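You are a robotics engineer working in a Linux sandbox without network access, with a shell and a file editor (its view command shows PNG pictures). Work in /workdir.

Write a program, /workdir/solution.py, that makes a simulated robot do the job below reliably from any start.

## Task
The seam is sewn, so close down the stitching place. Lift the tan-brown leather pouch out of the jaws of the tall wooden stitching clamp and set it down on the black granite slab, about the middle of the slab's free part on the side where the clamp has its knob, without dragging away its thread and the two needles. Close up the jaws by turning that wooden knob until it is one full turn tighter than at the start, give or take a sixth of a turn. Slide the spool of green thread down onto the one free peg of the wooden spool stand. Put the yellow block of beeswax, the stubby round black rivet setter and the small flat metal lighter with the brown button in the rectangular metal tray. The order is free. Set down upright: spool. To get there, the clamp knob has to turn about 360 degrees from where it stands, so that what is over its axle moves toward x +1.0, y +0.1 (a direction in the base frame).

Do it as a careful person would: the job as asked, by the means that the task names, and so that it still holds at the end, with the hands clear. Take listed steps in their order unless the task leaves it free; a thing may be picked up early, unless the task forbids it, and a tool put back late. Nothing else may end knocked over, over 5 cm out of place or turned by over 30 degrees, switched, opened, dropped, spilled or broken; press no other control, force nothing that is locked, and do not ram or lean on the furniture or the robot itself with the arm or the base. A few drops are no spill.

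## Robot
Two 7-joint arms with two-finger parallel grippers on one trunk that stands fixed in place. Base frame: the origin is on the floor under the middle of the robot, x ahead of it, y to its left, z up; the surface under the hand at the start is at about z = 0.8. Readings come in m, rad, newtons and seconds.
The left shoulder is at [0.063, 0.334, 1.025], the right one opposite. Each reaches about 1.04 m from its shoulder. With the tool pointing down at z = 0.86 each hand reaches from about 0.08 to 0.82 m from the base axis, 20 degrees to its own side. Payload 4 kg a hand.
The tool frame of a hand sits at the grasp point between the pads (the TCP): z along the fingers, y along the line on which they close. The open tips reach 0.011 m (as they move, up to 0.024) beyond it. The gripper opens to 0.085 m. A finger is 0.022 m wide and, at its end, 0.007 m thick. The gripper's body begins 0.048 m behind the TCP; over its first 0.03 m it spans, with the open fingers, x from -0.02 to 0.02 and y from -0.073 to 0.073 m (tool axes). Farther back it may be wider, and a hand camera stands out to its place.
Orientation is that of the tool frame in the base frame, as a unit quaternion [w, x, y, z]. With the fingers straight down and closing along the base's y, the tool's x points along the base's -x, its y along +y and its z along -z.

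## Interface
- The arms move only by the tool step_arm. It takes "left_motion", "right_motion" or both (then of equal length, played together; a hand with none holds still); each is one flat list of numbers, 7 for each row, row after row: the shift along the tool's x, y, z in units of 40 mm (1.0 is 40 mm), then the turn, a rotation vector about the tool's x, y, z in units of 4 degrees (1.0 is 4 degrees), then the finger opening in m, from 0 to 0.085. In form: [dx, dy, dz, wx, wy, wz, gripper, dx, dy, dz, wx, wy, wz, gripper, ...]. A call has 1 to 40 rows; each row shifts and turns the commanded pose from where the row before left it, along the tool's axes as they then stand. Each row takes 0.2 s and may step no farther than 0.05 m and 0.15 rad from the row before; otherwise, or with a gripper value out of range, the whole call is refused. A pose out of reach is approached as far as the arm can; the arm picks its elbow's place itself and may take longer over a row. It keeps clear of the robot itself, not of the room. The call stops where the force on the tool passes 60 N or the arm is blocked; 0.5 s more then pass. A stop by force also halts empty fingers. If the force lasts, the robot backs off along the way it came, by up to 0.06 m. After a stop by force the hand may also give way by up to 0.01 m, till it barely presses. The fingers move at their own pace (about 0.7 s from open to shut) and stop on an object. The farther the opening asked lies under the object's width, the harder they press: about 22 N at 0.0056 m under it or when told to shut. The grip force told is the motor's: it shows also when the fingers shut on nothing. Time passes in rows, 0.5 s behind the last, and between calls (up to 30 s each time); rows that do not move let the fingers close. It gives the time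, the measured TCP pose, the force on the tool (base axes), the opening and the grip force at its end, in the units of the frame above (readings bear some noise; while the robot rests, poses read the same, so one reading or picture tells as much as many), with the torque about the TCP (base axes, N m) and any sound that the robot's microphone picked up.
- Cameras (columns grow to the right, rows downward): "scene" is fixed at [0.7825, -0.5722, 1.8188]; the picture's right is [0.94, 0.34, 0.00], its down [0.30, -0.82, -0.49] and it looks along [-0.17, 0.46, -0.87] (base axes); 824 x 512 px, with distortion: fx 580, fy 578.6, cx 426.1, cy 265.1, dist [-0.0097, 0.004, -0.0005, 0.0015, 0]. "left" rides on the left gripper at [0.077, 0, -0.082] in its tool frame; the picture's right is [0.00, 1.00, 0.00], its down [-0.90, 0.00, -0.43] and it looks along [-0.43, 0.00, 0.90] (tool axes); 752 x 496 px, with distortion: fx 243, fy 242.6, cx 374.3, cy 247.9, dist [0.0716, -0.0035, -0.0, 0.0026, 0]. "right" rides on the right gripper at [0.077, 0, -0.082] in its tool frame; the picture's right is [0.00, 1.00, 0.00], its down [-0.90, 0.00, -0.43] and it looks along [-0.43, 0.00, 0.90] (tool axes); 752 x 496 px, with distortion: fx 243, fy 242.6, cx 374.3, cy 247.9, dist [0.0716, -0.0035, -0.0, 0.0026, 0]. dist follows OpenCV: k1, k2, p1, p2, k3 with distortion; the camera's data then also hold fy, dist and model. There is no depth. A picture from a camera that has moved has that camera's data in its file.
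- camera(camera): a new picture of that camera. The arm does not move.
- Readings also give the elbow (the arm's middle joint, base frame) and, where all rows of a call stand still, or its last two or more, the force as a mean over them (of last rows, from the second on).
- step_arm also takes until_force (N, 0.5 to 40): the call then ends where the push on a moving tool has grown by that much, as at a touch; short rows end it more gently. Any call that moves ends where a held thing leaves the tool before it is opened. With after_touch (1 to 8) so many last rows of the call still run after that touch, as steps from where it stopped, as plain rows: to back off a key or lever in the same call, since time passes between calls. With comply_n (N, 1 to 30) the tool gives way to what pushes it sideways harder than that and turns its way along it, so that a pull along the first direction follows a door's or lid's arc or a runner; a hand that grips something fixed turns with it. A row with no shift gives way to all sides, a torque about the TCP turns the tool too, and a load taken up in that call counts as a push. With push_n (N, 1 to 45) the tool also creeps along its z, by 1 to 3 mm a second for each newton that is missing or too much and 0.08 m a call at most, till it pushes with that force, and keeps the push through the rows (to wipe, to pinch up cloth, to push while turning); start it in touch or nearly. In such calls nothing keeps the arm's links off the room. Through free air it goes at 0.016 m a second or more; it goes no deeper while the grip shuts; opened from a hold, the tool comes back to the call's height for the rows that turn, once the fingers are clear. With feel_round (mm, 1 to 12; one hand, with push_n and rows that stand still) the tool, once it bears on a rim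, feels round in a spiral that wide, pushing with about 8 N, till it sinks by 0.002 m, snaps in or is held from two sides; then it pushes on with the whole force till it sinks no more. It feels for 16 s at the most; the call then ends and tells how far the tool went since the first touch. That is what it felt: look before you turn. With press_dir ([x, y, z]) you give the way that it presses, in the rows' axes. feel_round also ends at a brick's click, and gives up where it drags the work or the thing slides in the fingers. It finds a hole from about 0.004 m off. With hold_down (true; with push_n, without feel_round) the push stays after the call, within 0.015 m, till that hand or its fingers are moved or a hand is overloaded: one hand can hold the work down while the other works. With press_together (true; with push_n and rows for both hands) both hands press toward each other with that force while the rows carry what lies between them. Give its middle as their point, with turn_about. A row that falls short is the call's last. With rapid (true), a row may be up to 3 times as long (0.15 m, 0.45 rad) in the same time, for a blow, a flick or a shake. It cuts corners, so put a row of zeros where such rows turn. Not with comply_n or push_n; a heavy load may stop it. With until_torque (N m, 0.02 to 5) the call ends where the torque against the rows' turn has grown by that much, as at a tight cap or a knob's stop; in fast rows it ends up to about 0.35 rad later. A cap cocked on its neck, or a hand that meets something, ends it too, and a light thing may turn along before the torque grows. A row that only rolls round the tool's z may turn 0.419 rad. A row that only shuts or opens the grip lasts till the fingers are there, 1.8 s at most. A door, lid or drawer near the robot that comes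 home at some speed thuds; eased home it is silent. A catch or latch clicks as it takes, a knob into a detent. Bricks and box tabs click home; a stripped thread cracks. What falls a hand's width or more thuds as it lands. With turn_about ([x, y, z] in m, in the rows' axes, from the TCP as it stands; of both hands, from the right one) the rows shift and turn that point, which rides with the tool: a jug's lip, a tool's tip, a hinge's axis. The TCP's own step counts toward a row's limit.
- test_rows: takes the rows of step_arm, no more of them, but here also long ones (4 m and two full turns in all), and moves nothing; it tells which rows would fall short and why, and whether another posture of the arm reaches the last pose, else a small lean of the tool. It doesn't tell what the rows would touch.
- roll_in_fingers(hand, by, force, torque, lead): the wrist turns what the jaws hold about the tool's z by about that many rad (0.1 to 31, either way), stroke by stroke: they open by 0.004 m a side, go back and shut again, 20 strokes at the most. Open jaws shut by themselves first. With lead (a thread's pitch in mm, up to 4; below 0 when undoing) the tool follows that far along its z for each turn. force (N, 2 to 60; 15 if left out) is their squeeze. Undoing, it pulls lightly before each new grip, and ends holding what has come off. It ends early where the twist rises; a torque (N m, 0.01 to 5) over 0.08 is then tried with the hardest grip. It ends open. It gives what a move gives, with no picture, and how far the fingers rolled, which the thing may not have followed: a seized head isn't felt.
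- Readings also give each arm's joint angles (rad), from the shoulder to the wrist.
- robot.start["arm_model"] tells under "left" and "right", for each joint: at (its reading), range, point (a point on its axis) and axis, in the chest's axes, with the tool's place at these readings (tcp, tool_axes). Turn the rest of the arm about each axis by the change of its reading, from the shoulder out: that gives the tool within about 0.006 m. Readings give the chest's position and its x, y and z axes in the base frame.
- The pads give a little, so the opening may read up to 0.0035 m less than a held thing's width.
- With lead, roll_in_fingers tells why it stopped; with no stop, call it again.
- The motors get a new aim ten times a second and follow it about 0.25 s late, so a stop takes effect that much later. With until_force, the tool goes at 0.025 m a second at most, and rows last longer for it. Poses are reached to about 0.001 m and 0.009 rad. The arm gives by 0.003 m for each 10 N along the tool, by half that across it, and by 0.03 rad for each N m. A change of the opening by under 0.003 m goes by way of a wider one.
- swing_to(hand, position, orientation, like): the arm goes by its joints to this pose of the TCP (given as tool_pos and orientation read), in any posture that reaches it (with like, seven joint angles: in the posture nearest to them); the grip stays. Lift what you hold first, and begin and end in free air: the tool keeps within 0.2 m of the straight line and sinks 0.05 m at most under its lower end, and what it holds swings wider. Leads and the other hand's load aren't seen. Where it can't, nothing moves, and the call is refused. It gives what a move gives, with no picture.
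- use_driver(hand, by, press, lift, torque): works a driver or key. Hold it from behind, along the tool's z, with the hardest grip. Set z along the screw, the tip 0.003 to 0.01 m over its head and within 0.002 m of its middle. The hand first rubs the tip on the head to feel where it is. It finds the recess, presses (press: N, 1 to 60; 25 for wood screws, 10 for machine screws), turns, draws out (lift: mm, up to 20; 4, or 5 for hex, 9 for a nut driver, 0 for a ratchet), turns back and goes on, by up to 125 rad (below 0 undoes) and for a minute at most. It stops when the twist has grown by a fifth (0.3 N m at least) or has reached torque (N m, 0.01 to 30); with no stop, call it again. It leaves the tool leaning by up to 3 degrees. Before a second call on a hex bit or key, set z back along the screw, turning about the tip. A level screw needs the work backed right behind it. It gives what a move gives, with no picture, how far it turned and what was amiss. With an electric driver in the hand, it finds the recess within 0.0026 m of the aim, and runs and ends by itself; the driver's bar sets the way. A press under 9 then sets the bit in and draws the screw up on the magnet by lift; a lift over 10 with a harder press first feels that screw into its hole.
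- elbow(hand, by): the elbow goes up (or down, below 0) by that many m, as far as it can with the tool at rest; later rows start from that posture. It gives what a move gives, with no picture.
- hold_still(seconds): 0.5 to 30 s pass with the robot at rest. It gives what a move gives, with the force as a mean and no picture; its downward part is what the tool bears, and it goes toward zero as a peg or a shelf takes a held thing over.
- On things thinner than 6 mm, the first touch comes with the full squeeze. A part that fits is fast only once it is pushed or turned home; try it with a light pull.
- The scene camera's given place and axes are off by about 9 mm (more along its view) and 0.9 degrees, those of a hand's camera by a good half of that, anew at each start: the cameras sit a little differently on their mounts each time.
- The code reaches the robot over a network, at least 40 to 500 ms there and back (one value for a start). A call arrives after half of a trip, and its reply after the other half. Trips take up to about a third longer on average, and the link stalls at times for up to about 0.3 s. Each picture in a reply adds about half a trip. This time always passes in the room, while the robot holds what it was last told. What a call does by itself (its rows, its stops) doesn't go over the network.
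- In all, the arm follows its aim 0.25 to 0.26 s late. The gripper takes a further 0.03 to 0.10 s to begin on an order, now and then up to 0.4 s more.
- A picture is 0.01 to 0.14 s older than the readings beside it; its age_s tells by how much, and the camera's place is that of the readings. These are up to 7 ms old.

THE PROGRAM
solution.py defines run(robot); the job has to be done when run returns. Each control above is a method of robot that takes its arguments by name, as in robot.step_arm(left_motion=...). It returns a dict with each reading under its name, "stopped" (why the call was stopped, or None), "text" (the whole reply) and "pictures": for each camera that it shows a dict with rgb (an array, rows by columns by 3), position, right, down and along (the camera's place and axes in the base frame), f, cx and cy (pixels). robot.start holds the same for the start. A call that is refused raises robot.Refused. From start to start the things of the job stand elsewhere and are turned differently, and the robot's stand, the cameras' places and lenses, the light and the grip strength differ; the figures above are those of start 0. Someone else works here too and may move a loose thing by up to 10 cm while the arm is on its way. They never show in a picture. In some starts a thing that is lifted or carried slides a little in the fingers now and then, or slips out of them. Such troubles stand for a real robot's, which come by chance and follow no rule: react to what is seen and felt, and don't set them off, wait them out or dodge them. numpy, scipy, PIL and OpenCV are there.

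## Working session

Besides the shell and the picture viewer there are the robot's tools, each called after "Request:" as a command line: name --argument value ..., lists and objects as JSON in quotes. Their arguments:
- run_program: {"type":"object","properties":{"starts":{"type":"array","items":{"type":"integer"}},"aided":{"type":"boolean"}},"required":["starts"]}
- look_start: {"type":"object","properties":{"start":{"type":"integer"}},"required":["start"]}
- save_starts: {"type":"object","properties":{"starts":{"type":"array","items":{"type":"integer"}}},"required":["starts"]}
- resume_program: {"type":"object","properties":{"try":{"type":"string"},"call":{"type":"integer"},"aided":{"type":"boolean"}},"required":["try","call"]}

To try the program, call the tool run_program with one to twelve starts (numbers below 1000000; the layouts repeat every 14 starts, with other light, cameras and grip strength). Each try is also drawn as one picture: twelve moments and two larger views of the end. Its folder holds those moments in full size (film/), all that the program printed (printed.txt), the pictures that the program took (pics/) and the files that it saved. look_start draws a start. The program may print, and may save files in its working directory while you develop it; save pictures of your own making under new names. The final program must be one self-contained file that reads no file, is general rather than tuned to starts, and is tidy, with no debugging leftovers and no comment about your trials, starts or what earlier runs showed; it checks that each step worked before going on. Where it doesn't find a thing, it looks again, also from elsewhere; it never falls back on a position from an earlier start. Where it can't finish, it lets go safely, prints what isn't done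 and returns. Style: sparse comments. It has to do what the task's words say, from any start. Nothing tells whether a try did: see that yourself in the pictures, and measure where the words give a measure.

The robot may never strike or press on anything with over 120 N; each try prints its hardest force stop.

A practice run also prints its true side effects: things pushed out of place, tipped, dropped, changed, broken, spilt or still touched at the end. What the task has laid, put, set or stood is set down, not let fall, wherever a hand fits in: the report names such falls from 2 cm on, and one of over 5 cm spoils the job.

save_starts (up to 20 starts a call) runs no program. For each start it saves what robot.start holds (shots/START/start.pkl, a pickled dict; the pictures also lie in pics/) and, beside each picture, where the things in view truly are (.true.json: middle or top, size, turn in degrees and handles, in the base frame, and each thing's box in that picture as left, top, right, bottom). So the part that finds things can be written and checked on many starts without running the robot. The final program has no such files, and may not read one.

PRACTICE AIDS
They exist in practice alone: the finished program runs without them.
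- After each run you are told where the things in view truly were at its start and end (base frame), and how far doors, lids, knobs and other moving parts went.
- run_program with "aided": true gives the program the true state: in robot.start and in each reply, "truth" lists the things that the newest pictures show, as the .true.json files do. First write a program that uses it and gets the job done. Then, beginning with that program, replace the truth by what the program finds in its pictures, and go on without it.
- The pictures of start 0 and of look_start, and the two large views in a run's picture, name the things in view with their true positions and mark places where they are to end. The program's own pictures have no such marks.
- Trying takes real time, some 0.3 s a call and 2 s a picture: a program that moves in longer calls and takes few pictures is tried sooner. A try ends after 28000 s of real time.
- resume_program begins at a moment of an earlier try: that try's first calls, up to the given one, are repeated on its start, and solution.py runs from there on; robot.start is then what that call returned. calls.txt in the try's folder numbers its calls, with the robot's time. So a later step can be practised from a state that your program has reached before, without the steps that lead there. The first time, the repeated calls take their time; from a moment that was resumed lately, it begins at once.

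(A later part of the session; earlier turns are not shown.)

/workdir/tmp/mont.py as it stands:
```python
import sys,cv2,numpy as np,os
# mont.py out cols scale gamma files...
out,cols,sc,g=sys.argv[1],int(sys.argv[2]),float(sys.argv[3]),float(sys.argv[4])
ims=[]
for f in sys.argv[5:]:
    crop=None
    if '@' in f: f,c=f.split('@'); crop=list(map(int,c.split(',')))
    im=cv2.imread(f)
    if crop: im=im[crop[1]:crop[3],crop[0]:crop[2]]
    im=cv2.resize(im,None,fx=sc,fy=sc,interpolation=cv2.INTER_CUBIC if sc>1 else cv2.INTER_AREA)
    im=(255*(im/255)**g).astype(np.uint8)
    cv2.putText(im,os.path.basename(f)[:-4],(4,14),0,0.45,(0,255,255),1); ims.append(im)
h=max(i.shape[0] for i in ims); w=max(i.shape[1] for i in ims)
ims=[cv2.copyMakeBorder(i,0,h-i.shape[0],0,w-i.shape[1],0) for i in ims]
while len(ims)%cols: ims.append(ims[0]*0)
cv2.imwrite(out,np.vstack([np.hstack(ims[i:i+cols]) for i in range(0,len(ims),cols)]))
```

```bash
cd /workdir && cat src/50_bench.py
```

```text
def standing(match, size, floor):
    return Solid(at_height(match.p, floor + size[2] / 2), size, rot(UP * match.angle))


def facing(match, angle):
    """The match of a thing with like ends, turned end for end if it then points nearer to this angle."""
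    return match._replace(angle=angle + wrap(match.angle - angle, np.pi))


class Bench:
    """What is known of the things on the bench."""

    def __init__(self):
        self.level = self.slab = self.clamp = self.stand = self.tray = None
        self.free_peg = self.spool_trail = None
        self.loose, self.rests = {}, {}
        self.stowed, self.fallen, self.doubted, self.hints = {}, set(), set(), []

    def knows(self, part):
        return getattr(self, part) is not None and part not in self.doubted

    def doubt(self, part, why):
        """Have a part looked for anew; till it is found, the hands keep clear of its old place."""
        self.doubted.add(part)
        return Trouble(why)

    def middle(self, height):
        return np.array([0.55, 0.1, self.level + height])

    def fill_in(self, views):
        """Find whatever is not known yet."""
        if self.slab is None:
            self.find_slab(views)
        if self.slab and self.clamp is None:
            self.find_clamp(views)
        if not self.knows("stand"):
            self.find_stand(views)
        if not self.knows("tray"):
            self.find_tray(views)

    def find_slab(self, views):
        match = SLAB.find(views, self.middle(0.03) + [0.25, 0, 0], 0.45)[0]
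        if match.score > 0.4:
            self.slab = standing(match, (0.304, 0.455, 0.03), self.level)

    def refine_slab(self, view):
        match = SLAB.find([view], self.slab.centre + UP * 0.015, 0.004, self.slab.yaw)[0]
        if apart(match.p, self.slab.centre) < 0.008:
            self.slab = standing(match, self.slab.half * 2, self.level)

    def find_clamp(self, views):
        """The clamp stands by the slab and leans over it; its own frame has its origin in the knob."""
        views = [view.without([self.slab]) for view in views]
        for match in FOOT.find(views, at_height(self.slab.centre, self.level + 0.017), 0.36, count=6):
            ahead = bearing(self.slab.centre - match.p)
            yaw = facing(match, ahead).angle
            if match.score > 0.25 and self.slab.distance(match.p) < 0.13 and abs(yaw - ahead) < 0.7:
                axes = rot(UP * yaw)
                self.clamp = Solid(match.p + axes @ [0.0955, -0.0505, 0.063], (0.064, 0.028, 0.064), axes)
                return

    def find_stand(self, views):
        match = BOARD.find(views, self.middle(0.014), 0.55)[0]
        stand = standing(match, (0.38, 0.07, 0.014), self.level)
        tops = [stand.centre + stand.axes @ [along, 0, 0.054] for along in PEGS]
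        free = [i for i, top in enumerate(tops) if PEGGED.find(views, top, 0.004)[0].score < 0.45]
        if match.score > 0.55 and len(free) <= 1:
            self.stand, self.free_peg = stand, free[0] if free else None
            self.doubted.discard("stand")

    def peg(self, i):
        """Where a peg stands on the board."""
        return self.stand.centre + self.stand.axes @ [PEGS[i], 0, 0.007]

    def refine_stand(self, view):
        """Set the stand's place by the spools next to the free peg."""
        others = sorted(range(len(PEGS)), key=lambda i: abs(i - self.free_peg))[1:3]
        tops = [self.peg(i) + UP * 0.047 for i in others]
        shifts = [match.p - top for top in tops for match in PEGGED.find([view], top, 0.006) if match.score > 0.5]
        if shifts:
            self.stand.centre += np.mean(shifts, axis=0)
        return bool(shifts)

    def find_tray(self, views, reach=None):
        """Find the tray anywhere, or again within reach of where it was."""
        origin = self.tray.centre + UP * 0.015 if reach else self.middle(0.03)
        match = TRAY.find(views, origin, reach or 0.6)[0]
        print('  tray', round(match.score, 2), (match.p - origin).round(4))  # DEBUG
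        found = match.score > (0.4 if reach and apart(match.p, origin) < 0.008 else 0.6)
        if found:
            before = self.tray.yaw if self.tray else bearing(match.p - [0.06, -0.33, 0]) - np.pi / 2
            self.tray = standing(facing(match, before), (0.13, 0.09, 0.03), self.level)
            self.doubted.discard("tray")
        return found

    def ways_to_lie(self, name):
        return RESTS[name] if name in self.fallen else RESTS[name][:1]

    def find_stowed(self, name, view):
        """Tells whether a thing is seen inside the tray, and notes where it lies there."""
        tray, floor, laid = self.tray, self.level + 0.004, self.stowed.get(name)
        others = [solid for other, solid in self.stowed.items() if other != name]
        for rest in self.ways_to_lie(name):
            origin = at_height(tray.centre, floor + rest.plane)
            for match in rest.pattern.outlined().find([view], origin, 0.055, count=4):
                solid = standing(match, rest.size, floor).seen_from(tray.centre, tray.axes)
                least = rest.least + (-0.15 if laid and apart(laid.centre, solid.centre) < 0.012 else 0.05)
                inside = (abs(solid.centre[:2]) < tray.half[:2] - 0.007).all()
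                print('  in tray', name, round(match.score, 2), solid.centre[:2].round(3))  # DEBUG
                if match.score > least and inside and all(other.distance(solid.centre) > 0 for other in others):
                    self.stowed[name] = solid
                    self.loose.pop(name, None)
                    return True
        return False

    def floor_at(self, p):
        """The height of what a thing would lie on at this place."""
        beneath = filter(None, [self.slab, self.stand, self.clamp and self.foot()])
        return max([self.level] + [solid.top for solid in beneath if solid.distance(at_height(p, solid.centre[2])) < 0])

    def hiding(self, name, floor):
        """The known things that might be taken for a loose one on this floor."""
        known = [self.slab if floor < self.level + 0.02 else None, self.tray] + self.stand_parts()[1:]
        return list(filter(None, known)) + [solid for other, solid in self.loose.items() if other != name]

    def find_loose(self, name, views, near=None, reach=0.6):
        found = []
        for floor in (self.level, self.slab.top)[:1 + (name in self.fallen)]:
            masked = [view.without(self.hiding(name, floor)) for view in views]
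            for rest in self.ways_to_lie(name):
                pattern = rest.pattern if floor == self.level else rest.pattern.outlined()
                origin = at_height(self.middle(0) if near is None else near, floor + rest.plane)
                for match in pattern.find(masked, origin, reach, count=3):
                    rise = self.floor_at(match.p) - floor
                    if 0 < rise < 0.02:
                        match = pattern.outlined().find(masked, match.p + UP * rise, 0.012)[0]
                    if 0 <= rise < 0.02:
                        found.append((match.score - rest.least, match, rest))
        print('  find', name, [(round(m.score, 2), m.p.round(4).tolist(), round(m.angle / DEG), RESTS[name].index(r)) for _, m, r in sorted(found, key=lambda f: -f[0])[:2]])  # DEBUG
        found.sort(key=lambda f: -f[0])
        self.hints = [match.p for margin, match, _ in found[:2] if margin > -0.15]
        for margin, match, rest in found:
            if margin > 0 and self.is_the(name, match, rest, views):
                if rest is TOPPLED and self.spool_trail:
                    match = self.top_first(match)
                self.loose[name], self.rests[name] = standing(match, rest.size, match.p[2] - rest.plane), rest
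                return True
        return False

    def top_first(self, match):
        """A toppled spool's ends look alike, but its top points the way it leant or away from where it came from."""
        trail, axis = self.spool_trail
        nearest = np.argmin([apart(p, match.p) for p in trail])
        ahead = bearing(match.p - trail[max(nearest - 1, 0)] + axis * 0.3)
        print('  top', (match.p - trail[max(nearest - 1, 0)]).round(3), axis.round(2), round((ahead + wrap(match.angle - ahead, np.pi)) / DEG))  # DEBUG
        return facing(match, ahead)

    def is_the(self, name, match, rest, views):
        """Tell a thing from others of its kind: the pouch by its place, the spool by its thread."""
        if name == "pouch":
            return self.slab.distance(match.p) < 0.1
        if rest is TOPPLED:
            return green(*tones_at(views, match.p[None] + UP * 0.015)[0])
        core = match.p - np.outer([0.022, 0.028, 0.034], UP)
        return name != "spool" or len(views) == 1 or any(
            green(*view.tone_at(core + unit(at_height(view.p - match.p, 0)) * 0.017)) for view in views)

    def stand_parts(self):
        if self.stand is None:
            return []
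        widths = [0.01 if i == self.free_peg else 0.041 for i in range(len(PEGS))]
        return [self.stand] + [self.stand.part((along, 0, 0.031), (w, w, 0.048)) for along, w in zip(PEGS, widths)]

    def foot(self):
        return self.clamp.part((-0.0955, 0.0505, -0.0715), (0.127, 0.169, 0.017))

    def clamp_parts(self):
        if self.clamp is None:
            return []
        jaws = self.clamp.part((0.04, 0.048, 0.055), (0.34, 0.072, 0.055))
        jaws.axes = jaws.axes @ rot([0, -45 * DEG, 0])
        return [self.clamp, jaws, self.foot(), self.clamp.part((-0.065, 0.048, -0.045), (0.08, 0.135, 0.06)),
                self.clamp.part((0.145, 0.044, 0.172), (0.11, 0.045, 0.07))]

    def room_in_tray(self, points):
        """How far points, given in the tray's frame, are from its walls and from what lies in it."""
        room = np.where(points[..., 2] < 0.018, -plate(0.124, 0.084, 0.007)(points[..., 0], points[..., 1]), 1)
        return functools.reduce(np.minimum, (solid.distance(points) for solid in self.stowed.values()), room)

    def solids(self, but=None):
        loose = [solid for name, solid in self.loose.items() if name != but]
        return list(filter(None, [self.slab, self.tray])) + self.clamp_parts() + self.stand_parts() + loose
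```

```bash
cd /workdir && cat src/60_hands.py src/70_job.py
```

```text
# Ahead of the shoulder, outward of it, height, yaw outward and tilt.
SURVEY = [(0.32, 0.10, 1.22, 0, 28), (0.28, 0.02, 1.14, 50, 3), (0.42, -0.08, 1.13, -10, 52),
          (0.32, -0.22, 1.15, -75, 10), (0.38, -0.26, 1.24, -10, 30)]
SECOND_SURVEY = [(0.42, 0.02, 1.2, 20, 35), (0.22, -0.1, 1.16, -20, 15), (0.34, 0.12, 1.16, 40, 30),
                 (0.42, -0.2, 1.2, -35, 40)]

Grasp = namedtuple("Grasp", "arm p R opening width")
# What a hand holds: its name, its box in the tool frame, its width and a pose in which to put it down safely.
Load = namedtuple("Load", "name solid width haven")


def hand_for(held, centre, axes):
    """The tool pose that brings a held box to this place."""
    R = axes @ held.axes.T
    return centre - R @ held.centre, R


def is_toppled(solid):
    return np.allclose(solid.half * 2, TOPPLED.size)


class Hands:
    """Moving about the bench, looking, and taking hold of loose things."""

    def __init__(self, robot):
        self.robot = robot
        self.arms = Arm(robot, "left"), Arm(robot, "right")
        self.bench = Bench()
        self.overview, self.tried = [], []

    def room(self, arm, p, R, solids=None, **hand):
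        return arm.room(p, R, self.bench.solids() if solids is None else solids, self.bench.level, **hand)

    def room_over(self, arm, p, R, rises, opening, solids=None):
        """The least room at these heights over a pose."""
        return min(self.room(arm, p + UP * rise, R, solids, opening=opening) for rise in rises)

    def nearest(self, point):
        return sorted(self.arms, key=lambda arm: apart(arm.shoulder, point))

    def route(self, arm, p, R, solids):
        """The lowest and shortest way that keeps clear of the solids, or at its ends as clear as these are."""
        (p0, R0), load = arm.aim, arm.load.solid.corners() if arm.load else None
        ends = [(q, max(self.room(arm, q, axes, solids, load=load), -0.02) - 0.002) for q, axes in ((p0, R0), (p, R))]
        low = self.bench.level + 0.085 if apart(p, p0) > 0.1 else 0
        inmost = min([p0[0], p[0]] + [solid.centre[0] for solid in self.bench.solids()]) if arm.load else 0.25
        vias = [None] + [np.array([x, y, 0]) for x in np.arange(inmost, 0.8, 0.06) for y in np.linspace(p0[1], p[1], 7)]

        def cost(option):
            rise, via = option
            return 5 * rise + (apart(p0, p) if via is None else apart(p0, via) + apart(via, p) + 0.01)

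        def clear(q, axes):
            needed = min([0.015] + [room + apart(q, end) / 2 for end, room in ends])
            return self.room(arm, q, axes, solids, load=load) >= needed

        for rise, via in sorted(itertools.product((0, 0.03, 0.07, 0.15, 0.28), vias), key=cost):
            z0, z1 = (max(q[2], max(low, min(p0[2], p[2])) + rise) for q in (p0, p))
            poses = [(at_height(p0, z0), R0), (at_height(p, z1), R), (p, R)]
            if via is not None:
                turning = arm.way(poses[1:2])
                poses.insert(1, (at_height(via, (z0 + z1) / 2), turning[len(turning) // 2 - 1][1]))
            if all(clear(*pose) for step in (0.06, 0.008) for pose in arm.way(poses, step)[::-1]):
                return arm.way(poses)
        print('  noway', arm.side, p0, [np.round(np.array(x) / DEG) for x in arm.twist(p0, R0)], p, [np.round(np.array(x) / DEG) for x in arm.twist(p, R)], ends, np.round([self.room(arm, *pose, solids, load=load) for pose in arm.way([(p, R)])], 3))  # DEBUG
        raise NoWay(f"no clear way for the {arm.side} arm")

    def back_out(self, arm, solids):
        """Edge away from whatever hems the hand in."""
        load = arm.load.solid.corners() if arm.load else None
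        steps = [unit(way) * 0.03 for way in itertools.product((-1, 0, 1), (-1, 0, 1), (0, 1)) if any(way)]
        for _ in range(5):
            p, R = arm.aim
            rooms = [[self.room(arm, p + step * t, R, solids, load=load) for t in (0, 0.5, 1)] for step in steps]
            best = np.sum(rooms, axis=1).argmax()
            now, _, then = rooms[best]
            print('  back out', steps[best].round(3), np.round(rooms[best], 3))  # DEBUG
            if now > 0.08 or then < now + 0.002 or arm.feel(steps[best], 10):
                return

    def travel(self, arm, p, R):
        """Go to a pose, with the other arm out of the way."""
        other = self.arms[arm is self.arms[0]]
        if np.linalg.norm(other.p - other.home[0]) > 0.03 and p is not arm.home[0]:
            self.park(other)
        solids = self.bench.solids() + [Solid(other.p + UP * 0.15, (0.2, 0.2, 0.36), np.eye(3))]
        try:
            way = self.route(arm, p, R, solids)
        except NoWay:
            self.back_out(arm, solids)
            way = self.route(arm, p, R, solids)
        arm.path(way, rest=2)
        self.check_hold(arm)

    def park(self, arm):
        if np.linalg.norm(arm.p - arm.home[0]) > 0.02:
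            self.travel(arm, *arm.home)
        arm.unwind()

    def survey(self, places):
        """Pictures of the whole bench from both hands; the first ones also tell how the cameras sit."""
        views, levels = [], []
        for arm in self.arms:
            if self.bench.level is None:
                arm.unwind()
            else:
                self.park(arm)
        for arm in self.arms:
            arm.grip, own = OPEN, []
            for x, y, z, yaw, tilt in places:
                pose = at_height(arm.shoulder + [x, y * arm.sign, 0], z), downward(yaw * DEG * arm.sign, tilt * DEG)
                arm.path(arm.way([pose]), rest=3)
                own.append(arm.look())
            arm.path(arm.way([arm.home]))
            if self.bench.level is None:
                arm.mount, level = calibrate(own)
                levels.append(level)
            views += own
        if levels:
            self.bench.level = np.mean(levels)
        self.overview = views
        return views

    def locate(self, *wanted):
        """Survey the bench, from further places if need be, until these parts of it are known; gives the pictures."""
        views = []
        for places in (SURVEY, SECOND_SURVEY, None):
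            missing = [name for name in wanted if not self.bench.knows(name)]
            if not missing:
                return views
            if places is None:
                raise Trouble(f"the {missing[0]} is nowhere to be seen")
            views += self.survey(places)
            self.bench.fill_in(views)

    def lookouts(self, point, height, arms, R):
        for back, extra, arm in itertools.product((0, 0.04, 0.1), (0, 0.03, 0.07), arms):
            out = bearing(point - arm.shoulder)
            leans = [downward(out + turn * DEG, tilt * DEG)
                     for tilt in (10, 25, 0, 40) for turn in (0, 45, -45, 90, -90)]
            for axes in ([] if R is None else [R]) + leans:
                p = point + UP * (height + extra) - heading(out) * back - axes @ CAMERA
                if self.room(arm, p, axes) > 0.015:
                    yield arm, p, axes

    def look_at(self, point, height, arm=None, R=None):
        """A picture from about straight above a point."""
        for arm, p, axes in itertools.islice(self.lookouts(point, height, [arm] if arm else self.nearest(point), R), 8):
            with contextlib.suppress(NoWay):
                self.travel(arm, p, axes)
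                return arm.look()
        raise Trouble("no place to look from")

    def seek(self, name):
        """Look for a loose thing near where it was, then all over the bench, and closely at what may be it."""
        bench = self.bench
        near = bench.loose.pop(name, None)
        if near and bench.find_loose(name, [self.look_at(near.centre, 0.3)], near.centre, 0.22):
            return
        for places in (SURVEY, SECOND_SURVEY):
            views = self.survey(places)
            if bench.find_loose(name, views):
                return
            for hint in bench.hints:
                with contextlib.suppress(Trouble):
                    if bench.find_loose(name, views + [self.look_at(hint, 0.18)], hint, 0.03):
                        return
            bench.fallen.add(name)
        raise Trouble(f"the {name} is nowhere to be seen")

    def grasps(self, name, arms):
        """The grasps of a loose thing that are within reach and clear of its neighbours, the best first."""
        solid, rest, solids = self.bench.loose[name], self.bench.rests[name], self.bench.solids(but=name)
        options = []
        for arm, grip, flip in itertools.product(arms, rest.grips, (0, 180)):
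            for tilt in np.array(grip.tilts) * DEG:
                R = downward(solid.yaw + (grip.turn + flip) * DEG, tilt)
                lowest = solid.bottom + rest.tips + 0.011 * np.sin(abs(tilt))
                depth = (solid.centre[2] - lowest) / -R[2, 2] - tip_reach(grip.width)
                p = solid.centre + solid.axes @ [grip.along, grip.across, 0] + R[:, 2] * depth
                tries = sum(key == (name, arm) and np.trace(R.T @ before) > 2.95 for key, before in self.tried)
                cost = grip.cost + 2.9 * abs(tilt) + abs(arm.twist(p, R)[1]) / 2 + apart(p, arm.shoulder) + 2 * tries
                for spare in (0.016, 0.011, 0.007):
                    grasp = Grasp(arm, p, R, grip.width + spare, grip.width)
                    room = self.room_over(arm, p, R, (0, 0.02, 0.065), grasp.opening, solids)
                    if room > 0.002:
                        options.append((cost - 400 * min(room, spare / 2), grasp))
        return [grasp for _, grasp in sorted(options, key=lambda option: option[0])]

    def held_box(self, name, p, R):
        """A loose thing in the frame of a hand at this pose, its z to end up upward; a slanting hand rights a spool."""
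        held = self.bench.loose[name].seen_from(p, R)
        if is_toppled(held) and R[2, 2] > -0.9:
            return Solid(held.centre, held.half[::-1] * 2, held.axes @ rot([0, 90 * DEG, 0]))
        return held

    def choose(self, name, places, arms):
        """The best grasp that serves one of the places; a place gives a pose to put a held box down in, or None."""
        for place, grasp in itertools.product(places, self.grasps(name, arms)):
            if place(grasp.arm, self.held_box(name, grasp.p, grasp.R), grasp.width):
                return grasp
        return None

    def pick(self, name, *places):
        """Look closely, take hold and lift; gives the arm that holds the thing."""
        bench = self.bench
        if name not in bench.loose:
            self.seek(name)
        for _ in range(7):
            grasp, before = self.choose(name, places, self.arms), bench.loose[name].centre
            R = grasp.R if grasp and bench.rests[name] is not TOPPLED else None
            view = self.look_at(before, 0.17, grasp and grasp.arm, R)
            if bench.slab.distance(before) < 0.05 and bench.floor_at(before) == bench.level:
                bench.refine_slab(view)
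            if bench.tray and bench.tray.distance(before) < 0.03:
                bench.find_tray([view], 0.03)
            if not bench.find_loose(name, [view], before, 0.11):
                self.seek(name)
            if apart(bench.loose[name].centre, before) < 0.015:
                for other, solid in list(bench.loose.items()):
                    if other != name and apart(solid.centre, before) < 0.16:
                        bench.find_loose(other, [view], solid.centre, 0.11)
                grasp = grasp and self.choose(name, places, [grasp.arm]) or self.choose(name, places, self.arms)
                if grasp is None:
                    self.make_way(name)
                elif self.take(name, grasp):
                    return grasp.arm
        raise Trouble(f"no hold on the {name}")

    def spare_pose(self, arm, held, width):
        """A bare spot of the bench within easy reach of both arms."""
        bench, solids = self.bench, self.bench.solids()
        middle = np.array([0.42, 0, bench.level])
        spots = [middle + [x, y, 0] for x in np.arange(-0.12, 0.19, 0.03) for y in np.arange(-0.3, 0.31, 0.03)]
        around = np.array([heading(k * 45 * DEG) * r for k in range(8) for r in (0.02, 0.05)])
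        for spot in sorted(spots, key=lambda spot: apart(spot, middle)):
            if min(solid.distance(spot) for solid in solids) < 0.06:
                continue
            if not all(bare(*tone) for tone in tones_at(self.overview, spot + around)):
                continue
            turns = np.arange(0, 360, 30) * DEG
            if is_toppled(held):
                turns = [t for t in turns if self.room_over(arm, spot, downward(t, -35 * DEG), [0.025], 0.056) > 0.005]
            poses = [hand_for(held, spot + UP * held.half[2], rot(UP * turn)) for turn in turns]
            poses = [(p, R) for p, R in poses if self.room_over(arm, p, R, (0, 0.06), width + 0.01) > 0.01]
            if poses:
                return arm.easiest(poses)
        return None

    def fetch(self, name, *places):
        """Pick a thing up so that it can go to one of the places; if need be, it changes hands by way of the bench."""
        for _ in range(4):
            arm = self.pick(name, *places, self.spare_pose)
            load = arm.load
            if any(place(arm, load.solid, load.width) for place in places):
                return arm
            print('  relay', name)  # DEBUG
            arm.load = load._replace(haven=self.spare_pose(arm, load.solid, load.width) or load.haven)
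            self.put_down(arm)
        raise Trouble(f"no hand can bring the {name} to its place")

    def put_down(self, arm):
        p, R = arm.load.haven
        if apart(arm.p, p) > 0.01:
            self.travel(arm, p + UP * 0.04, R)
        arm.feel(-UP * (arm.p[2] - p[2] + 0.006), 3)
        self.let_go(arm)

    def let_go(self, arm):
        """Open the hand, and note where to look for what it held."""
        bench, name, held = self.bench, arm.load.name, arm.load.solid.carried_by(arm.p, arm.R)
        if name == "spool":
            bench.spool_trail = arm.trail, held.axes[:, held.half.argmax()]
        rest = bench.rests[name] = RESTS[name][0]
        bench.loose[name] = standing(Match(1, held.centre, held.yaw), rest.size, bench.floor_at(held.centre))
        self.release(arm, 0.008, 0.06)

    def take(self, name, grasp):
        bench, arm = self.bench, grasp.arm
        solid, rest = bench.loose[name], bench.rests[name]
        over = min(rest.size[2], 0.034) + 0.012
        self.tried.append(((name, arm), grasp.R))
        print('  take', name, arm.side, grasp.p.round(4), np.round(arm.twist(grasp.p, grasp.R)[0] / DEG), round(arm.twist(grasp.p, grasp.R)[1] / DEG), grasp.opening)  # DEBUG
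        arm.fingers(grasp.opening)
        self.travel(arm, grasp.p + UP * over, grasp.R)
        arm.trim(grasp.p + UP * over, grasp.R)
        top = at_height(solid.centre, solid.bottom + rest.plane)
        pattern = rest.pattern if solid.bottom < bench.level + 0.005 else rest.pattern.outlined()
        match = pattern.find([arm.look().without(bench.hiding(name, solid.bottom))], top, 0.012, solid.yaw, 0.2)[0]
< truncated lines 290-415 >
...in (-0.04, -0.03) for z in (0, 0.01)])
        print('  face', face.round(2))  # DEBUG
        if not tanned(*face):
            return False
        arm.move(p - R[:, 2] * 0.06, R, rest=3)
        bend = pouch.centre + pouch.axes @ [-0.015, -0.0045, 0.026]
        match = SEAM.scan(views + [arm.look()], bend, np.eye(3), 0.006, [pouch.yaw], 0.0005)[0]
        print('  seam', round(match.score, 2), ((match.p - bend) @ pouch.axes).round(4))  # DEBUG
        if match.score > 0.85:
            pouch.centre += across * ((match.p - bend) @ across)
        return True

    def lift_pouch(self):
        """From the jaws to the slab; tells whether the pouch was in the jaws."""
        clamp = self.bench.clamp
        ahead, across = clamp.axes[:, 0], clamp.axes[:, 1]
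        pouch = clamp.part((0.1473, 0.0345, 0.18), POUCH)
        arm, p, R, _ = self.pouch_plan(pouch, self.nearest(clamp.centre - across * 0.1))
        arm.fingers(0.04)
        if not self.see_pouch(arm, pouch, p, R):
            self.bench.find_clamp(self.survey(SURVEY))
            return False
        arm, p, R, down = self.pouch_plan(pouch, [arm])
        arm.fingers(0.028)
        arm.move(p - R[:, 2] * 0.045, R, rest=2)
        arm.trim(p - R[:, 2] * 0.045, R)
        if arm.feel(R[:, 2] * 0.045):
            arm.shift(-R[:, 2] * 0.04, step=0.01)
            raise Trouble("the fingers met something on their way to the pouch")
        arm.fingers(0.012)
        arm.fingers(0)
        print('  pouch grip', arm.width, arm.force)  # DEBUG
        if not 0.0015 < arm.width < 0.009:
            arm.fingers(0.028)
            arm.shift(-R[:, 2] * 0.05, step=0.01)
            raise Trouble("no hold on the pouch")
        arm.load = Load("pouch", pouch.seen_from(p, R), arm.width, (p, R))
        if arm.feel(UP * 0.06, 15):
            raise Trouble("the pouch sticks in the jaws")
        self.check_hold(arm)
        arm.load = arm.load._replace(haven=down)
        self.pouch_out = True
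        arm.shift(ahead * 0.02, step=0.01)
        arm.shift(-across * 0.1, step=0.012)
        self.check_hold(arm)
        arm.path(arm.way([(down[0] + UP * 0.04, down[1])]), step=0.015, turn=0.08, rest=2)
        self.check_hold(arm)
        arm.feel(-UP * 0.05, 3)
        print('  pouch down', (arm.p - down[0]).round(4), arm.width)  # DEBUG
        arm.fingers(0.016)
        arm.load = None
        arm.shift(-ahead * 0.02 - across * 0.03, step=0.004)
        arm.shift(UP * 0.08 - across * 0.02)
        arm.fingers(OPEN)
        return True

    def slab_pose(self, arm, held, width):
        """The flat pouch at its place on the slab, lying along the clamp."""
        centre, solids = self.pouch_goal() + UP * held.half[2], self.bench.solids(but="pouch")
        for turn in (0, 180, 20, 200, -20, 160, 40, 220, -40, 140):
            p, R = hand_for(held, centre, rot(UP * turn * DEG) @ self.bench.clamp.axes)
            if self.room_over(arm, p, R, (0.005, 0.06), width + 0.01, solids) > 0.002:
                return p, R
        return None

    def lay_pouch(self):
        """Lift the pouch out and lay it down; if it has fallen or lies off its place, pick it up again."""
        bench = self.bench
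        laid = not self.pouch_out and self.lift_pouch()
        bench.fallen.add("pouch")
        bench.loose["pouch"] = Solid(self.pouch_goal(), POUCH, np.eye(3))
        for _ in range(3):
            self.seek("pouch")
            self.pouch_out = True
            if laid and apart(bench.loose["pouch"].centre, self.pouch_goal()) < 0.03:
                return
            arm = self.fetch("pouch", self.slab_pose)
            arm.load = arm.load._replace(haven=self.slab_pose(arm, arm.load.solid, arm.load.width))
            self.put_down(arm)
            laid = True
        raise Trouble("the pouch does not stay at its place")

    def knob_pose(self, angle, back=0.0):
        """The hand on the knob's star, slanting down at it so as to clear the bench, and turned with it."""
        knob, axle = self.bench.clamp.centre, self.bench.clamp.axes[:, 1]
        R = rot(axle * angle) @ frame(rot(axle * -30 * DEG) @ (axle * np.cos(18 * DEG) - UP * np.sin(18 * DEG)), UP)
        return knob + axle * (0.002 - back) - R[:, 2] * 0.017, R

    def read_knob(self, arm, reach):
        """See the star's place and phase, and count how far it has turned since it was last seen."""
        clamp = self.bench.clamp
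        face = clamp.centre - clamp.axes[:, 1] * 0.0135
        match = STAR.find([arm.look()], face, reach, axes=np.column_stack([clamp.axes[:, 0], UP, -clamp.axes[:, 1]]))[0]
        print('  star', round(match.score, 2), ((match.p - face) @ clamp.axes).round(4), round(match.angle / DEG, 1), round(self.turned / DEG), arm.joints.round(1), arm.elbow[2])  # DEBUG
        if match.score < 0.35:
            arm.shift(-clamp.axes[:, 1] * 0.04)
            self.bench.find_clamp(self.survey(SURVEY))
            raise Trouble("the knob's star is not seen")
        if self.phase is not None:
            self.turned += self.stroke + wrap(self.phase - match.angle - self.stroke, STAR.period)
        self.phase, self.stroke = match.angle, 0.0
        return match.p - face

    def turn_knob(self):
        if not self.pouch_out:
            raise Trouble("the pouch is still in the jaws")
        start, axle = -5 * DEG, self.bench.clamp.axes[:, 1]
        arm = next((a for a in self.arms if all(a.posture(*self.knob_pose(start, back)) for back in (0, 0.08))), None)
        if arm is None:
            raise Trouble("the knob is out of reach")
        arm.fingers(OPEN)
        self.travel(arm, *self.knob_pose(start, 0.075))
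        arm.raise_elbow()
        arm.shift(np.zeros(3), rest=2)
        self.bench.clamp.centre += self.read_knob(arm, 0.01)
        for _ in range(20):
            left = TURN - self.turned
            if left < 10 * DEG:
                break
            stroke = min(left + 2 * DEG, 40 * DEG)
            arm.move(*self.knob_pose(start, 0.03), rest=1)
            arm.trim(*self.knob_pose(start, 0.03))
            if arm.feel(axle * 0.03, 5):
                arm.shift(-axle * 0.05)
                raise Trouble("the fingers met something on their way to the knob")
            offset = arm.aim[0] - self.knob_pose(start)[0]
            arm.fingers(0.045)
            w = arm.width  # DEBUG
            if arm.width > 0.05:
                self.stroke = stroke / 2
                poses = [self.knob_pose(start + stroke * t) for t in np.linspace(0, 1, 9)[1:]]
                arm.path([(p + offset, R) for p, R in poses], until_torque=1.0)
                print('  stroke', w, arm.width, arm.force, arm.joints.round(1))  # DEBUG
            arm.fingers(OPEN)
            arm.path([(arm.aim[0] - axle * 0.035, arm.aim[1]), self.knob_pose(start, 0.05)], rest=2)
            self.read_knob(arm, 0.004)
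        arm.shift(-axle * 0.04)
        self.park(arm)
        if abs(self.turned - TURN) > 30 * DEG:
            raise Trouble(f"the knob has turned {self.turned / DEG:.0f} degrees")

    def peg_pose(self, arm, held, width):
        """The spool on the free peg, with the fingers clear of its neighbours and the camera toward them."""
        if is_toppled(held):
            return None
        bench, solids = self.bench, self.bench.solids(but="spool")
        peg = bench.peg(bench.free_peg)
        row = unit(bench.peg(len(PEGS) - 1 - bench.free_peg) - peg)
        poses = [hand_for(held, peg + UP * 0.0235, rot(UP * turn * DEG)) for turn in range(0, 360, 10)]
        poses = [(p, R) for p, R in poses if R[:, 0] @ row > 0.5 and arm.posture(p + UP * 0.07, R)]
        return arm.easiest([(p, R) for p, R in poses if self.room(arm, p, R, solids, opening=width + 0.01) > 0.004])

    def seat_spool(self):
        self.locate("stand")
        bench = self.bench
        if bench.free_peg is None and "spool" in bench.loose:
            raise bench.doubt("stand", "no free peg is seen")
        if bench.free_peg is None:
            return
        arm = self.fetch("spool", self.peg_pose)
        p, R = self.peg_pose(arm, arm.load.solid, arm.load.width)
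        self.travel(arm, p + UP * 0.068, R)
        before = bench.stand.centre.copy()
        if not bench.refine_stand(arm.look()):
            raise bench.doubt("stand", "the spool stand is not where it was")
        print('  stand', (bench.stand.centre - before).round(4), bench.peg(bench.free_peg).round(4), round(arm.twist(p, R)[1] / DEG))  # DEBUG
        x, y = unit(at_height(R[:, 0], 0)), R[:, 1]
        beside = [0.0035 * shift for shift in (x, -x, y, -y, 2 * x, -2 * x, 3 * x, -3 * x)]
        if not -0.006 < self.lower(arm, p + bench.stand.centre - before, R, 0.056, beside, 0.02) < 0.02:
            arm.shift(UP * (p[2] + 0.068 - arm.p[2]), step=0.01)
            raise Trouble("the spool does not go onto the peg")
        self.release(arm, 0.01, 0.07)
        top = bench.peg(bench.free_peg) + UP * 0.047
        match = PEGGED.find([arm.look()], top, 0.008)[0]
        print('  seated', round(match.score, 2), (match.p - top).round(4))  # DEBUG
        if match.score < 0.4 or apart(match.p, top) > 0.006:
            raise bench.doubt("stand", "the spool is not seen on its peg")
        bench.free_peg = None

    def tray_pose(self, arm, held, width, least=-0.002):
        """A place in the tray with room for the fingers; things lie crosswise, the first two toward its ends."""
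        bench, tray = self.bench, self.bench.tray
        spheres = hand_spheres(round(width + 0.004, 3))
        points = np.r_[spheres[spheres[:, 3] == 0, :3], held.corners()]
        spots = np.array([(i * 0.002, j * 0.002, held.half[2] - 0.011) for i in range(-22, 23) for j in range(-14, 15)])
        pull, options = ((1, 1, 0), (-1, 1, 0), (0, 0, 0))[min(len(bench.stowed), 2)], []
        for turn in (0, 90, 180, 270):
            p, R = hand_for(held, np.zeros(3), rot(UP * turn * DEG))
            if width * abs(R[1, 1]) > 0.046:
                continue  # the opening fingers would wedge between the long walls
            room = bench.room_in_tray(spots[:, None] + p + points @ R.T).min(1)
            worth = 20 * np.minimum(room, 0.0035 if any(pull) else 0.008) + spots @ pull + 0.02 * (turn % 180 > 0)
            best = worth.argmax()
            pose = tray.centre + tray.axes @ (spots[best] + p), tray.axes @ R
            solids = [solid for solid in bench.solids() if solid is not tray]
            if self.room_over(arm, *pose, (0, 0.06), width + 0.006, solids) > 0.003:
                options.append((worth[best] - 0.002 * abs(arm.twist(*pose)[1]), room[best], pose))
        _, room, pose = max(options, key=lambda option: option[0], default=(0, -1, None))
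        self.dbg_room = room  # DEBUG
        return pose if room > least else None

    def see_tray(self, arm=None, R=None):
        """Look into the tray, from higher up if it has been moved."""
        bench, found = self.bench, True
        for _ in range(4):
            before = bench.tray.centre
            view = self.look_at(before, 0.16 if found else 0.3, arm, R)
            found = bench.find_tray([view], 0.12)
            if found and apart(before, bench.tray.centre) < 0.02:
                return view
        raise bench.doubt("tray", "the tray is not where it was")

    def stow(self, name):
        self.locate("tray")
        bench = self.bench
        if name not in bench.loose or bench.tray.distance(bench.loose[name].centre) < 0.02:
            if bench.find_stowed(name, self.see_tray()):
                return
        arm = self.fetch(name, functools.partial(self.tray_pose, least=0.002), self.tray_pose)
        held = arm.load.solid
        self.see_tray(arm, self.tray_pose(arm, held, arm.load.width)[1])
        pose = self.tray_pose(arm, held, arm.load.width)
        if pose is None:
            raise Trouble(f"no place for the {name} in the tray")
        p, R = pose
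        print('  spot', ((p + R @ held.centre - bench.tray.centre) @ bench.tray.axes).round(3), round(self.dbg_room, 4), round(wrap(bearing(R[:, 0]) - bench.tray.yaw) / DEG), 'tray', bench.tray.centre.round(4), round(bench.tray.yaw / DEG, 1))  # DEBUG
        self.travel(arm, p + UP * 0.045, R)
        x = unit(at_height(R[:, 0], 0))
        x *= np.sign(x @ (bench.tray.centre - p - R @ held.centre))
        beside = [x * 0.004, R[:, 1] * 0.004, R[:, 1] * -0.004, x * 0.01]
        if not -0.006 < self.lower(arm, p, R, 0.04, beside, 0.008) < 0.016:
            arm.shift(UP * 0.025)
            raise Trouble(f"the {name} does not go down into the tray")
        laid = held.carried_by(at_height(arm.p, p[2]), R)
        self.release(arm, 0.006, 0.06)
        bench.stowed[name] = laid.seen_from(bench.tray.centre, bench.tray.axes)
        if not bench.find_stowed(name, self.see_tray(arm, R)):
            raise Trouble(f"the {name} is not seen in the tray")

    def recover(self):
        """Put down what a hand still holds: where it is safe, or else right below."""
        for arm in self.arms:
            if arm.load and self.holds(arm):
                with contextlib.suppress(Trouble, self.robot.Refused):
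                    self.put_down(arm)
            if arm.load:
                self.bench.fallen.add(arm.load.name)
                with contextlib.suppress(Trouble, self.robot.Refused):
                    if self.holds(arm):
                        arm.feel(-UP * (arm.p[2] - self.bench.level - 0.015), 3)
                with contextlib.suppress(Trouble, self.robot.Refused):
                    self.let_go(arm)
                arm.load = None

    def attempt(self, label, step):
        """Try a step up to three times, and tell whether it has worked."""
        for _ in range(3):
            try:
                print('##', label)  # DEBUG
                step()
                return True
            except Exception as trouble:
                print(f"While trying to {label}: {trouble}")
                print('!!', repr(trouble), '' if isinstance(trouble, Trouble) else __import__('traceback').format_exc())  # DEBUG
                self.recover()
        return False


def run(robot):
    job = Job(robot)
    steps = [("lay the pouch on the slab", job.lay_pouch), ("turn the knob", job.turn_knob),
             ("put the spool on its peg", job.seat_spool)]
    for name in ("wax", "lighter", "setter"):
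        steps.append((f"put the {name} in the tray", functools.partial(job.stow, name)))
    if job.attempt("find the clamp and the slab", job.look_round):
        for _ in range(2):  # a step that fails may work once the other things are out of the way
            steps = [step for step in steps if not job.attempt(*step)]
    for arm in job.arms:
        last = f"draw the {arm.side} hand back", functools.partial(job.park, arm)
        steps += [] if job.attempt(*last) else [last]
    for label, _ in steps:
        print(f"Not done: {label}")
```

```bash
cd /workdir && ls runs/030_start980003 && ls runs/030_start980003/pics | grep png | tr '\n' ' ' && cat runs/030_start980003/printed.txt | head -30; sed -n 125,175p runs/030_start980003/calls.txt | cut -c1-170; cat tmp/p.sh
```

```text
calls.txt
film
film.png
pics
printed.txt
solution.py
000_left.png 000_right.png 000_scene.png 006_left.png 009_left.png 011_left.png 014_left.png 016_left.png 020_right.png 023_right.png 025_right.png 028_right.png 030_right.png 036_right.png 039_right.png 060_right.png 067_right.png 078_right.png 089_right.png 099_right.png 108_right.png 117_right.png 126_right.png 136_right.png 146_right.png 155_right.png 160_left.png 164_left.png 176_right.png 178_right.png 182_left.png 187_left.png 199_right.png 203_right.png 209_right.png 216_right.png 219_right.png 222_right.png 227_right.png 235_right.png 238_left.png 245_left.png 250_left.png 259_left.png 263_right.png 274_right.png 286_right.png 297_right.png 303_right.png 309_right.png 318_right.png While trying to put the spool on its peg: the left arm stopped: stopped in row 18 (left hand): the held thing left the tool; the commanded pose is now the measured one
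125 265.1 s step_arm
126 267.5 s step_arm
127 269.1 s step_arm
128 271.6 s step_arm
129 271.7 s camera
130 273.0 s step_arm
131 279.3 s step_arm
132 285.6 s step_arm
133 285.7 s camera
134 290.8 s step_arm
135 292.7 s step_arm
136 293.9 s step_arm
137 294.0 s camera
138 298.1 s step_arm
139 299.4 s step_arm
140 300.8 s step_arm
141 305.6 s step_arm
142 306.7 s step_arm
143 308.5 s step_arm
144 315.5 s step_arm
145 318.0 s swing_to
146 322.0 s step_arm
147 322.1 s camera
148 326.3 s step_arm
149 326.4 s camera
150 334.2 s step_arm
151 338.8 s step_arm
152 338.9 s camera
153 344.4 s step_arm
154 347.1 s step_arm
155 348.3 s step_arm
156 349.6 s step_arm
157 349.7 s camera
158 354.0 s step_arm
159 355.2 s step_arm
160 356.6 s step_arm
161 360.7 s step_arm
162 364.5 s step_arm
163 365.5 s step_arm
164 367.6 s step_arm
165 375.7 s step_arm
166 379.5 s step_arm
167 379.6 s camera
168 384.8 s step_arm
169 388.5 s step_arm
170 389.8 s step_arm
171 389.9 s camera
172 394.2 s step_arm
173 395.4 s step_arm
174 396.9 s step_arm
175 402.2 s step_arm
#!/bin/bash
# p.sh run cols scale idx[@crop]...
r=$1; c=$2; s=$3; shift 3; fs=($(ls /workdir/runs/$r/pics/*.png | grep -v -e '/000_' -e scene)); a=()
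for i in "$@"; do n=${i%%@*}; x=""; [[ $i == *@* ]] && x="@${i#*@}"; a+=("${fs[$n]}$x"); done
python /workdir/tmp/mont.py /workdir/tmp/a.png $c $s 0.8 "${a[@]}"
```

```bash
cd /workdir && sed -n 286,372p src/60_hands.py; grep -n "trail" src/*.py
```

```text
        arm.trim(grasp.p + UP * over, grasp.R)
        top = at_height(solid.centre, solid.bottom + rest.plane)
        pattern = rest.pattern if solid.bottom < bench.level + 0.005 else rest.pattern.outlined()
        match = pattern.find([arm.look().without(bench.hiding(name, solid.bottom))], top, 0.012, solid.yaw, 0.2)[0]
        print('  again', round(match.score, 2), (match.p - top).round(4), round((match.angle - solid.yaw) / DEG))  # DEBUG
        if rest is not TOPPLED and (match.score < 0.5 * rest.least or apart(match.p, top) > 0.008):
            return False
        touched = arm.feel(-UP * over)
        if touched: print('  touched', (arm.p - grasp.p).round(4), arm.force)  # DEBUG
        if not touched or arm.p[2] < grasp.p[2] + 0.004:
            if touched:
                arm.shift(UP * 0.002)
            arm.fingers(0)
            print('  grip', touched, (arm.p - grasp.p).round(4), arm.width, arm.force)  # DEBUG
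            if 0.7 * grasp.width < arm.width < grasp.width + 0.004:
                p = arm.p + grasp.R[:, 1] * ((grasp.p - arm.p) @ grasp.R[:, 1])
                arm.load = Load(name, self.held_box(name, p, grasp.R), arm.width, (p, grasp.R))
                del bench.loose[name]
                bench.stowed.pop(name, None)
                arm.shift(UP * 0.04, step=0.012)
                self.check_hold(arm)
                return True
            arm.fingers(grasp.opening)
        arm.shift(UP * over, step=0.01)
        return False

    @staticmethod
    def holds(arm):
        return arm.width > max(0.5 * arm.load.width, arm.load.width - 0.008)

    def check_hold(self, arm):
        if arm.load and not self.holds(arm):
            raise Trouble(f"the {arm.load.name} slipped out")

    def lower(self, arm, p, R, over, shifts, slack):
        """Feel the load down to a pose, and beside it if it meets something early; gives the height that is left."""
        tried = []

        def probe(shift):
            start = p + shift + UP * over
            raised = at_height(arm.aim[0], max(start[2], arm.aim[0][2]))
            arm.path([(raised, arm.aim[1]), (start, R)], step=0.012, rest=2)
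            arm.trim(start, R)
            touched = arm.feel(-UP * (over + 0.007), 3)
            print('  down', touched, (arm.p - p).round(4), arm.width, arm.force)  # DEBUG
            self.check_hold(arm)
            return arm.p[2] - p[2] if touched else -1

        for shift in [np.zeros(3)] + shifts:
            tried.append((probe(shift), shift))
            if tried[-1][0] < slack:
                return tried[-1][0]
        return probe(min(tried, key=lambda t: t[0])[1])

    def release(self, arm, spare, rise):
        arm.fingers(arm.width + spare)
        arm.load = None
        arm.shift(UP * rise, step=0.01)

    def make_way(self, name):
        """Roll the setter off the slab's side with the shut finger tips, so that a finger fits in between."""
        bench, solid = self.bench, self.bench.loose[name]
        if name != "setter" or not 0.005 < bench.slab.distance(at_height(solid.centre, bench.level + 0.01)) < 0.035:
            raise Trouble(f"no room to grip the {name}")
        away = max(solid.axes[:, 1], -solid.axes[:, 1], key=lambda d: bench.slab.distance(solid.centre + d * 0.01))
        lead = np.clip(bench.slab.distance(solid.centre) - 0.016, -0.002, 0.005)
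        top = solid.centre - solid.axes[:, 0] * 0.009 + UP * solid.half[2] - away * lead
        for tilt, flip, arm in itertools.product((8, 15, 22, 32), (0, np.pi), self.nearest(top)):
            R = downward(solid.yaw + flip, tilt * DEG)
            p = top - R @ [-0.011, 0, tip_reach(0)]
            if self.room_over(arm, p, R, (0, 0.03, 0.065), 0, bench.solids(but=name)) > 0.002:
                arm.fingers(0)
                self.travel(arm, p + UP * 0.025, R)
                arm.trim(p + UP * 0.025, R)
                if arm.feel(-UP * 0.029, 3) and abs(arm.p[2] - p[2]) < 0.005:
                    print('  roll', arm.side, tilt, (arm.p - p).round(4), arm.force)  # DEBUG
                    pressed = arm.p - UP * 0.0012
                    arm.path([(pressed, R), (pressed + away * 2 * (lead + 0.006), R)], step=0.002, rest=1)
                    print('  rolled', (arm.p - p).round(4), arm.force)  # DEBUG
                    arm.shift(UP * 0.004, step=0.001)
                arm.shift(UP * 0.03)
                return arm.fingers(0.04)
        raise Trouble(f"the {name} is out of reach")


src/20_arm.py:32:        self.load, self.trail = None, []
src/20_arm.py:94:        self.trail = [p0] + [p for p, _ in poses]
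src/50_bench.py:15:        self.free_peg = self.spool_trail = None
src/50_bench.py:144:                if rest is TOPPLED and self.spool_trail:
src/50_bench.py:152:        trail, axis = self.spool_trail
src/50_bench.py:153:        nearest = np.argmin([apart(p, match.p) for p in trail])
src/50_bench.py:154:        ahead = bearing(match.p - trail[max(nearest - 1, 0)] + axis * 0.3)
src/50_bench.py:155:        print('  top', (match.p - trail[max(nearest - 1, 0)]).round(3), axis.round(2), round((ahead + wrap(match.angle - ahead, np.pi)) / DEG))  # DEBUG
src/60_hands.py:273:            bench.spool_trail = arm.trail, held.axes[:, held.half.argmax()]
```

```bash
cd /workdir && cat tmp/mont.py; python - <<'E'
import cv2,glob,numpy as np
r='runs/030_start980003/pics/'
fs=['160_left','164_left','176_right','178_right','182_left','187_left','199_right','203_right','209_right','216_right','219_right','222_right']
ims=[cv2.resize(cv2.imread(r+f+'.png'),(564,372)) for f in fs]
for im,f in zip(ims,fs): cv2.putText(im,f,(5,20),0,0.7,(0,255,255),2)
cv2.imwrite('tmp/a.png',np.vstack([np.hstack(ims[i:i+3]) for i in range(0,12,3)]))
E
```

```text
import sys,cv2,numpy as np,os
# mont.py out cols scale gamma files...
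out,cols,sc,g=sys.argv[1],int(sys.argv[2]),float(sys.argv[3]),float(sys.argv[4])
ims=[]
for f in sys.argv[5:]:
    crop=None
    if '@' in f: f,c=f.split('@'); crop=list(map(int,c.split(',')))
    im=cv2.imread(f)
    if crop: im=im[crop[1]:crop[3],crop[0]:crop[2]]
    im=cv2.resize(im,None,fx=sc,fy=sc,interpolation=cv2.INTER_CUBIC if sc>1 else cv2.INTER_AREA)
    im=(255*(im/255)**g).astype(np.uint8)
    cv2.putText(im,os.path.basename(f)[:-4],(4,14),0,0.45,(0,255,255),1); ims.append(im)
h=max(i.shape[0] for i in ims); w=max(i.shape[1] for i in ims)
ims=[cv2.copyMakeBorder(i,0,h-i.shape[0],0,w-i.shape[1],0) for i in ims]
while len(ims)%cols: ims.append(ims[0]*0)
cv2.imwrite(out,np.vstack([np.hstack(ims[i:i+cols]) for i in range(0,len(ims),cols)]))
```

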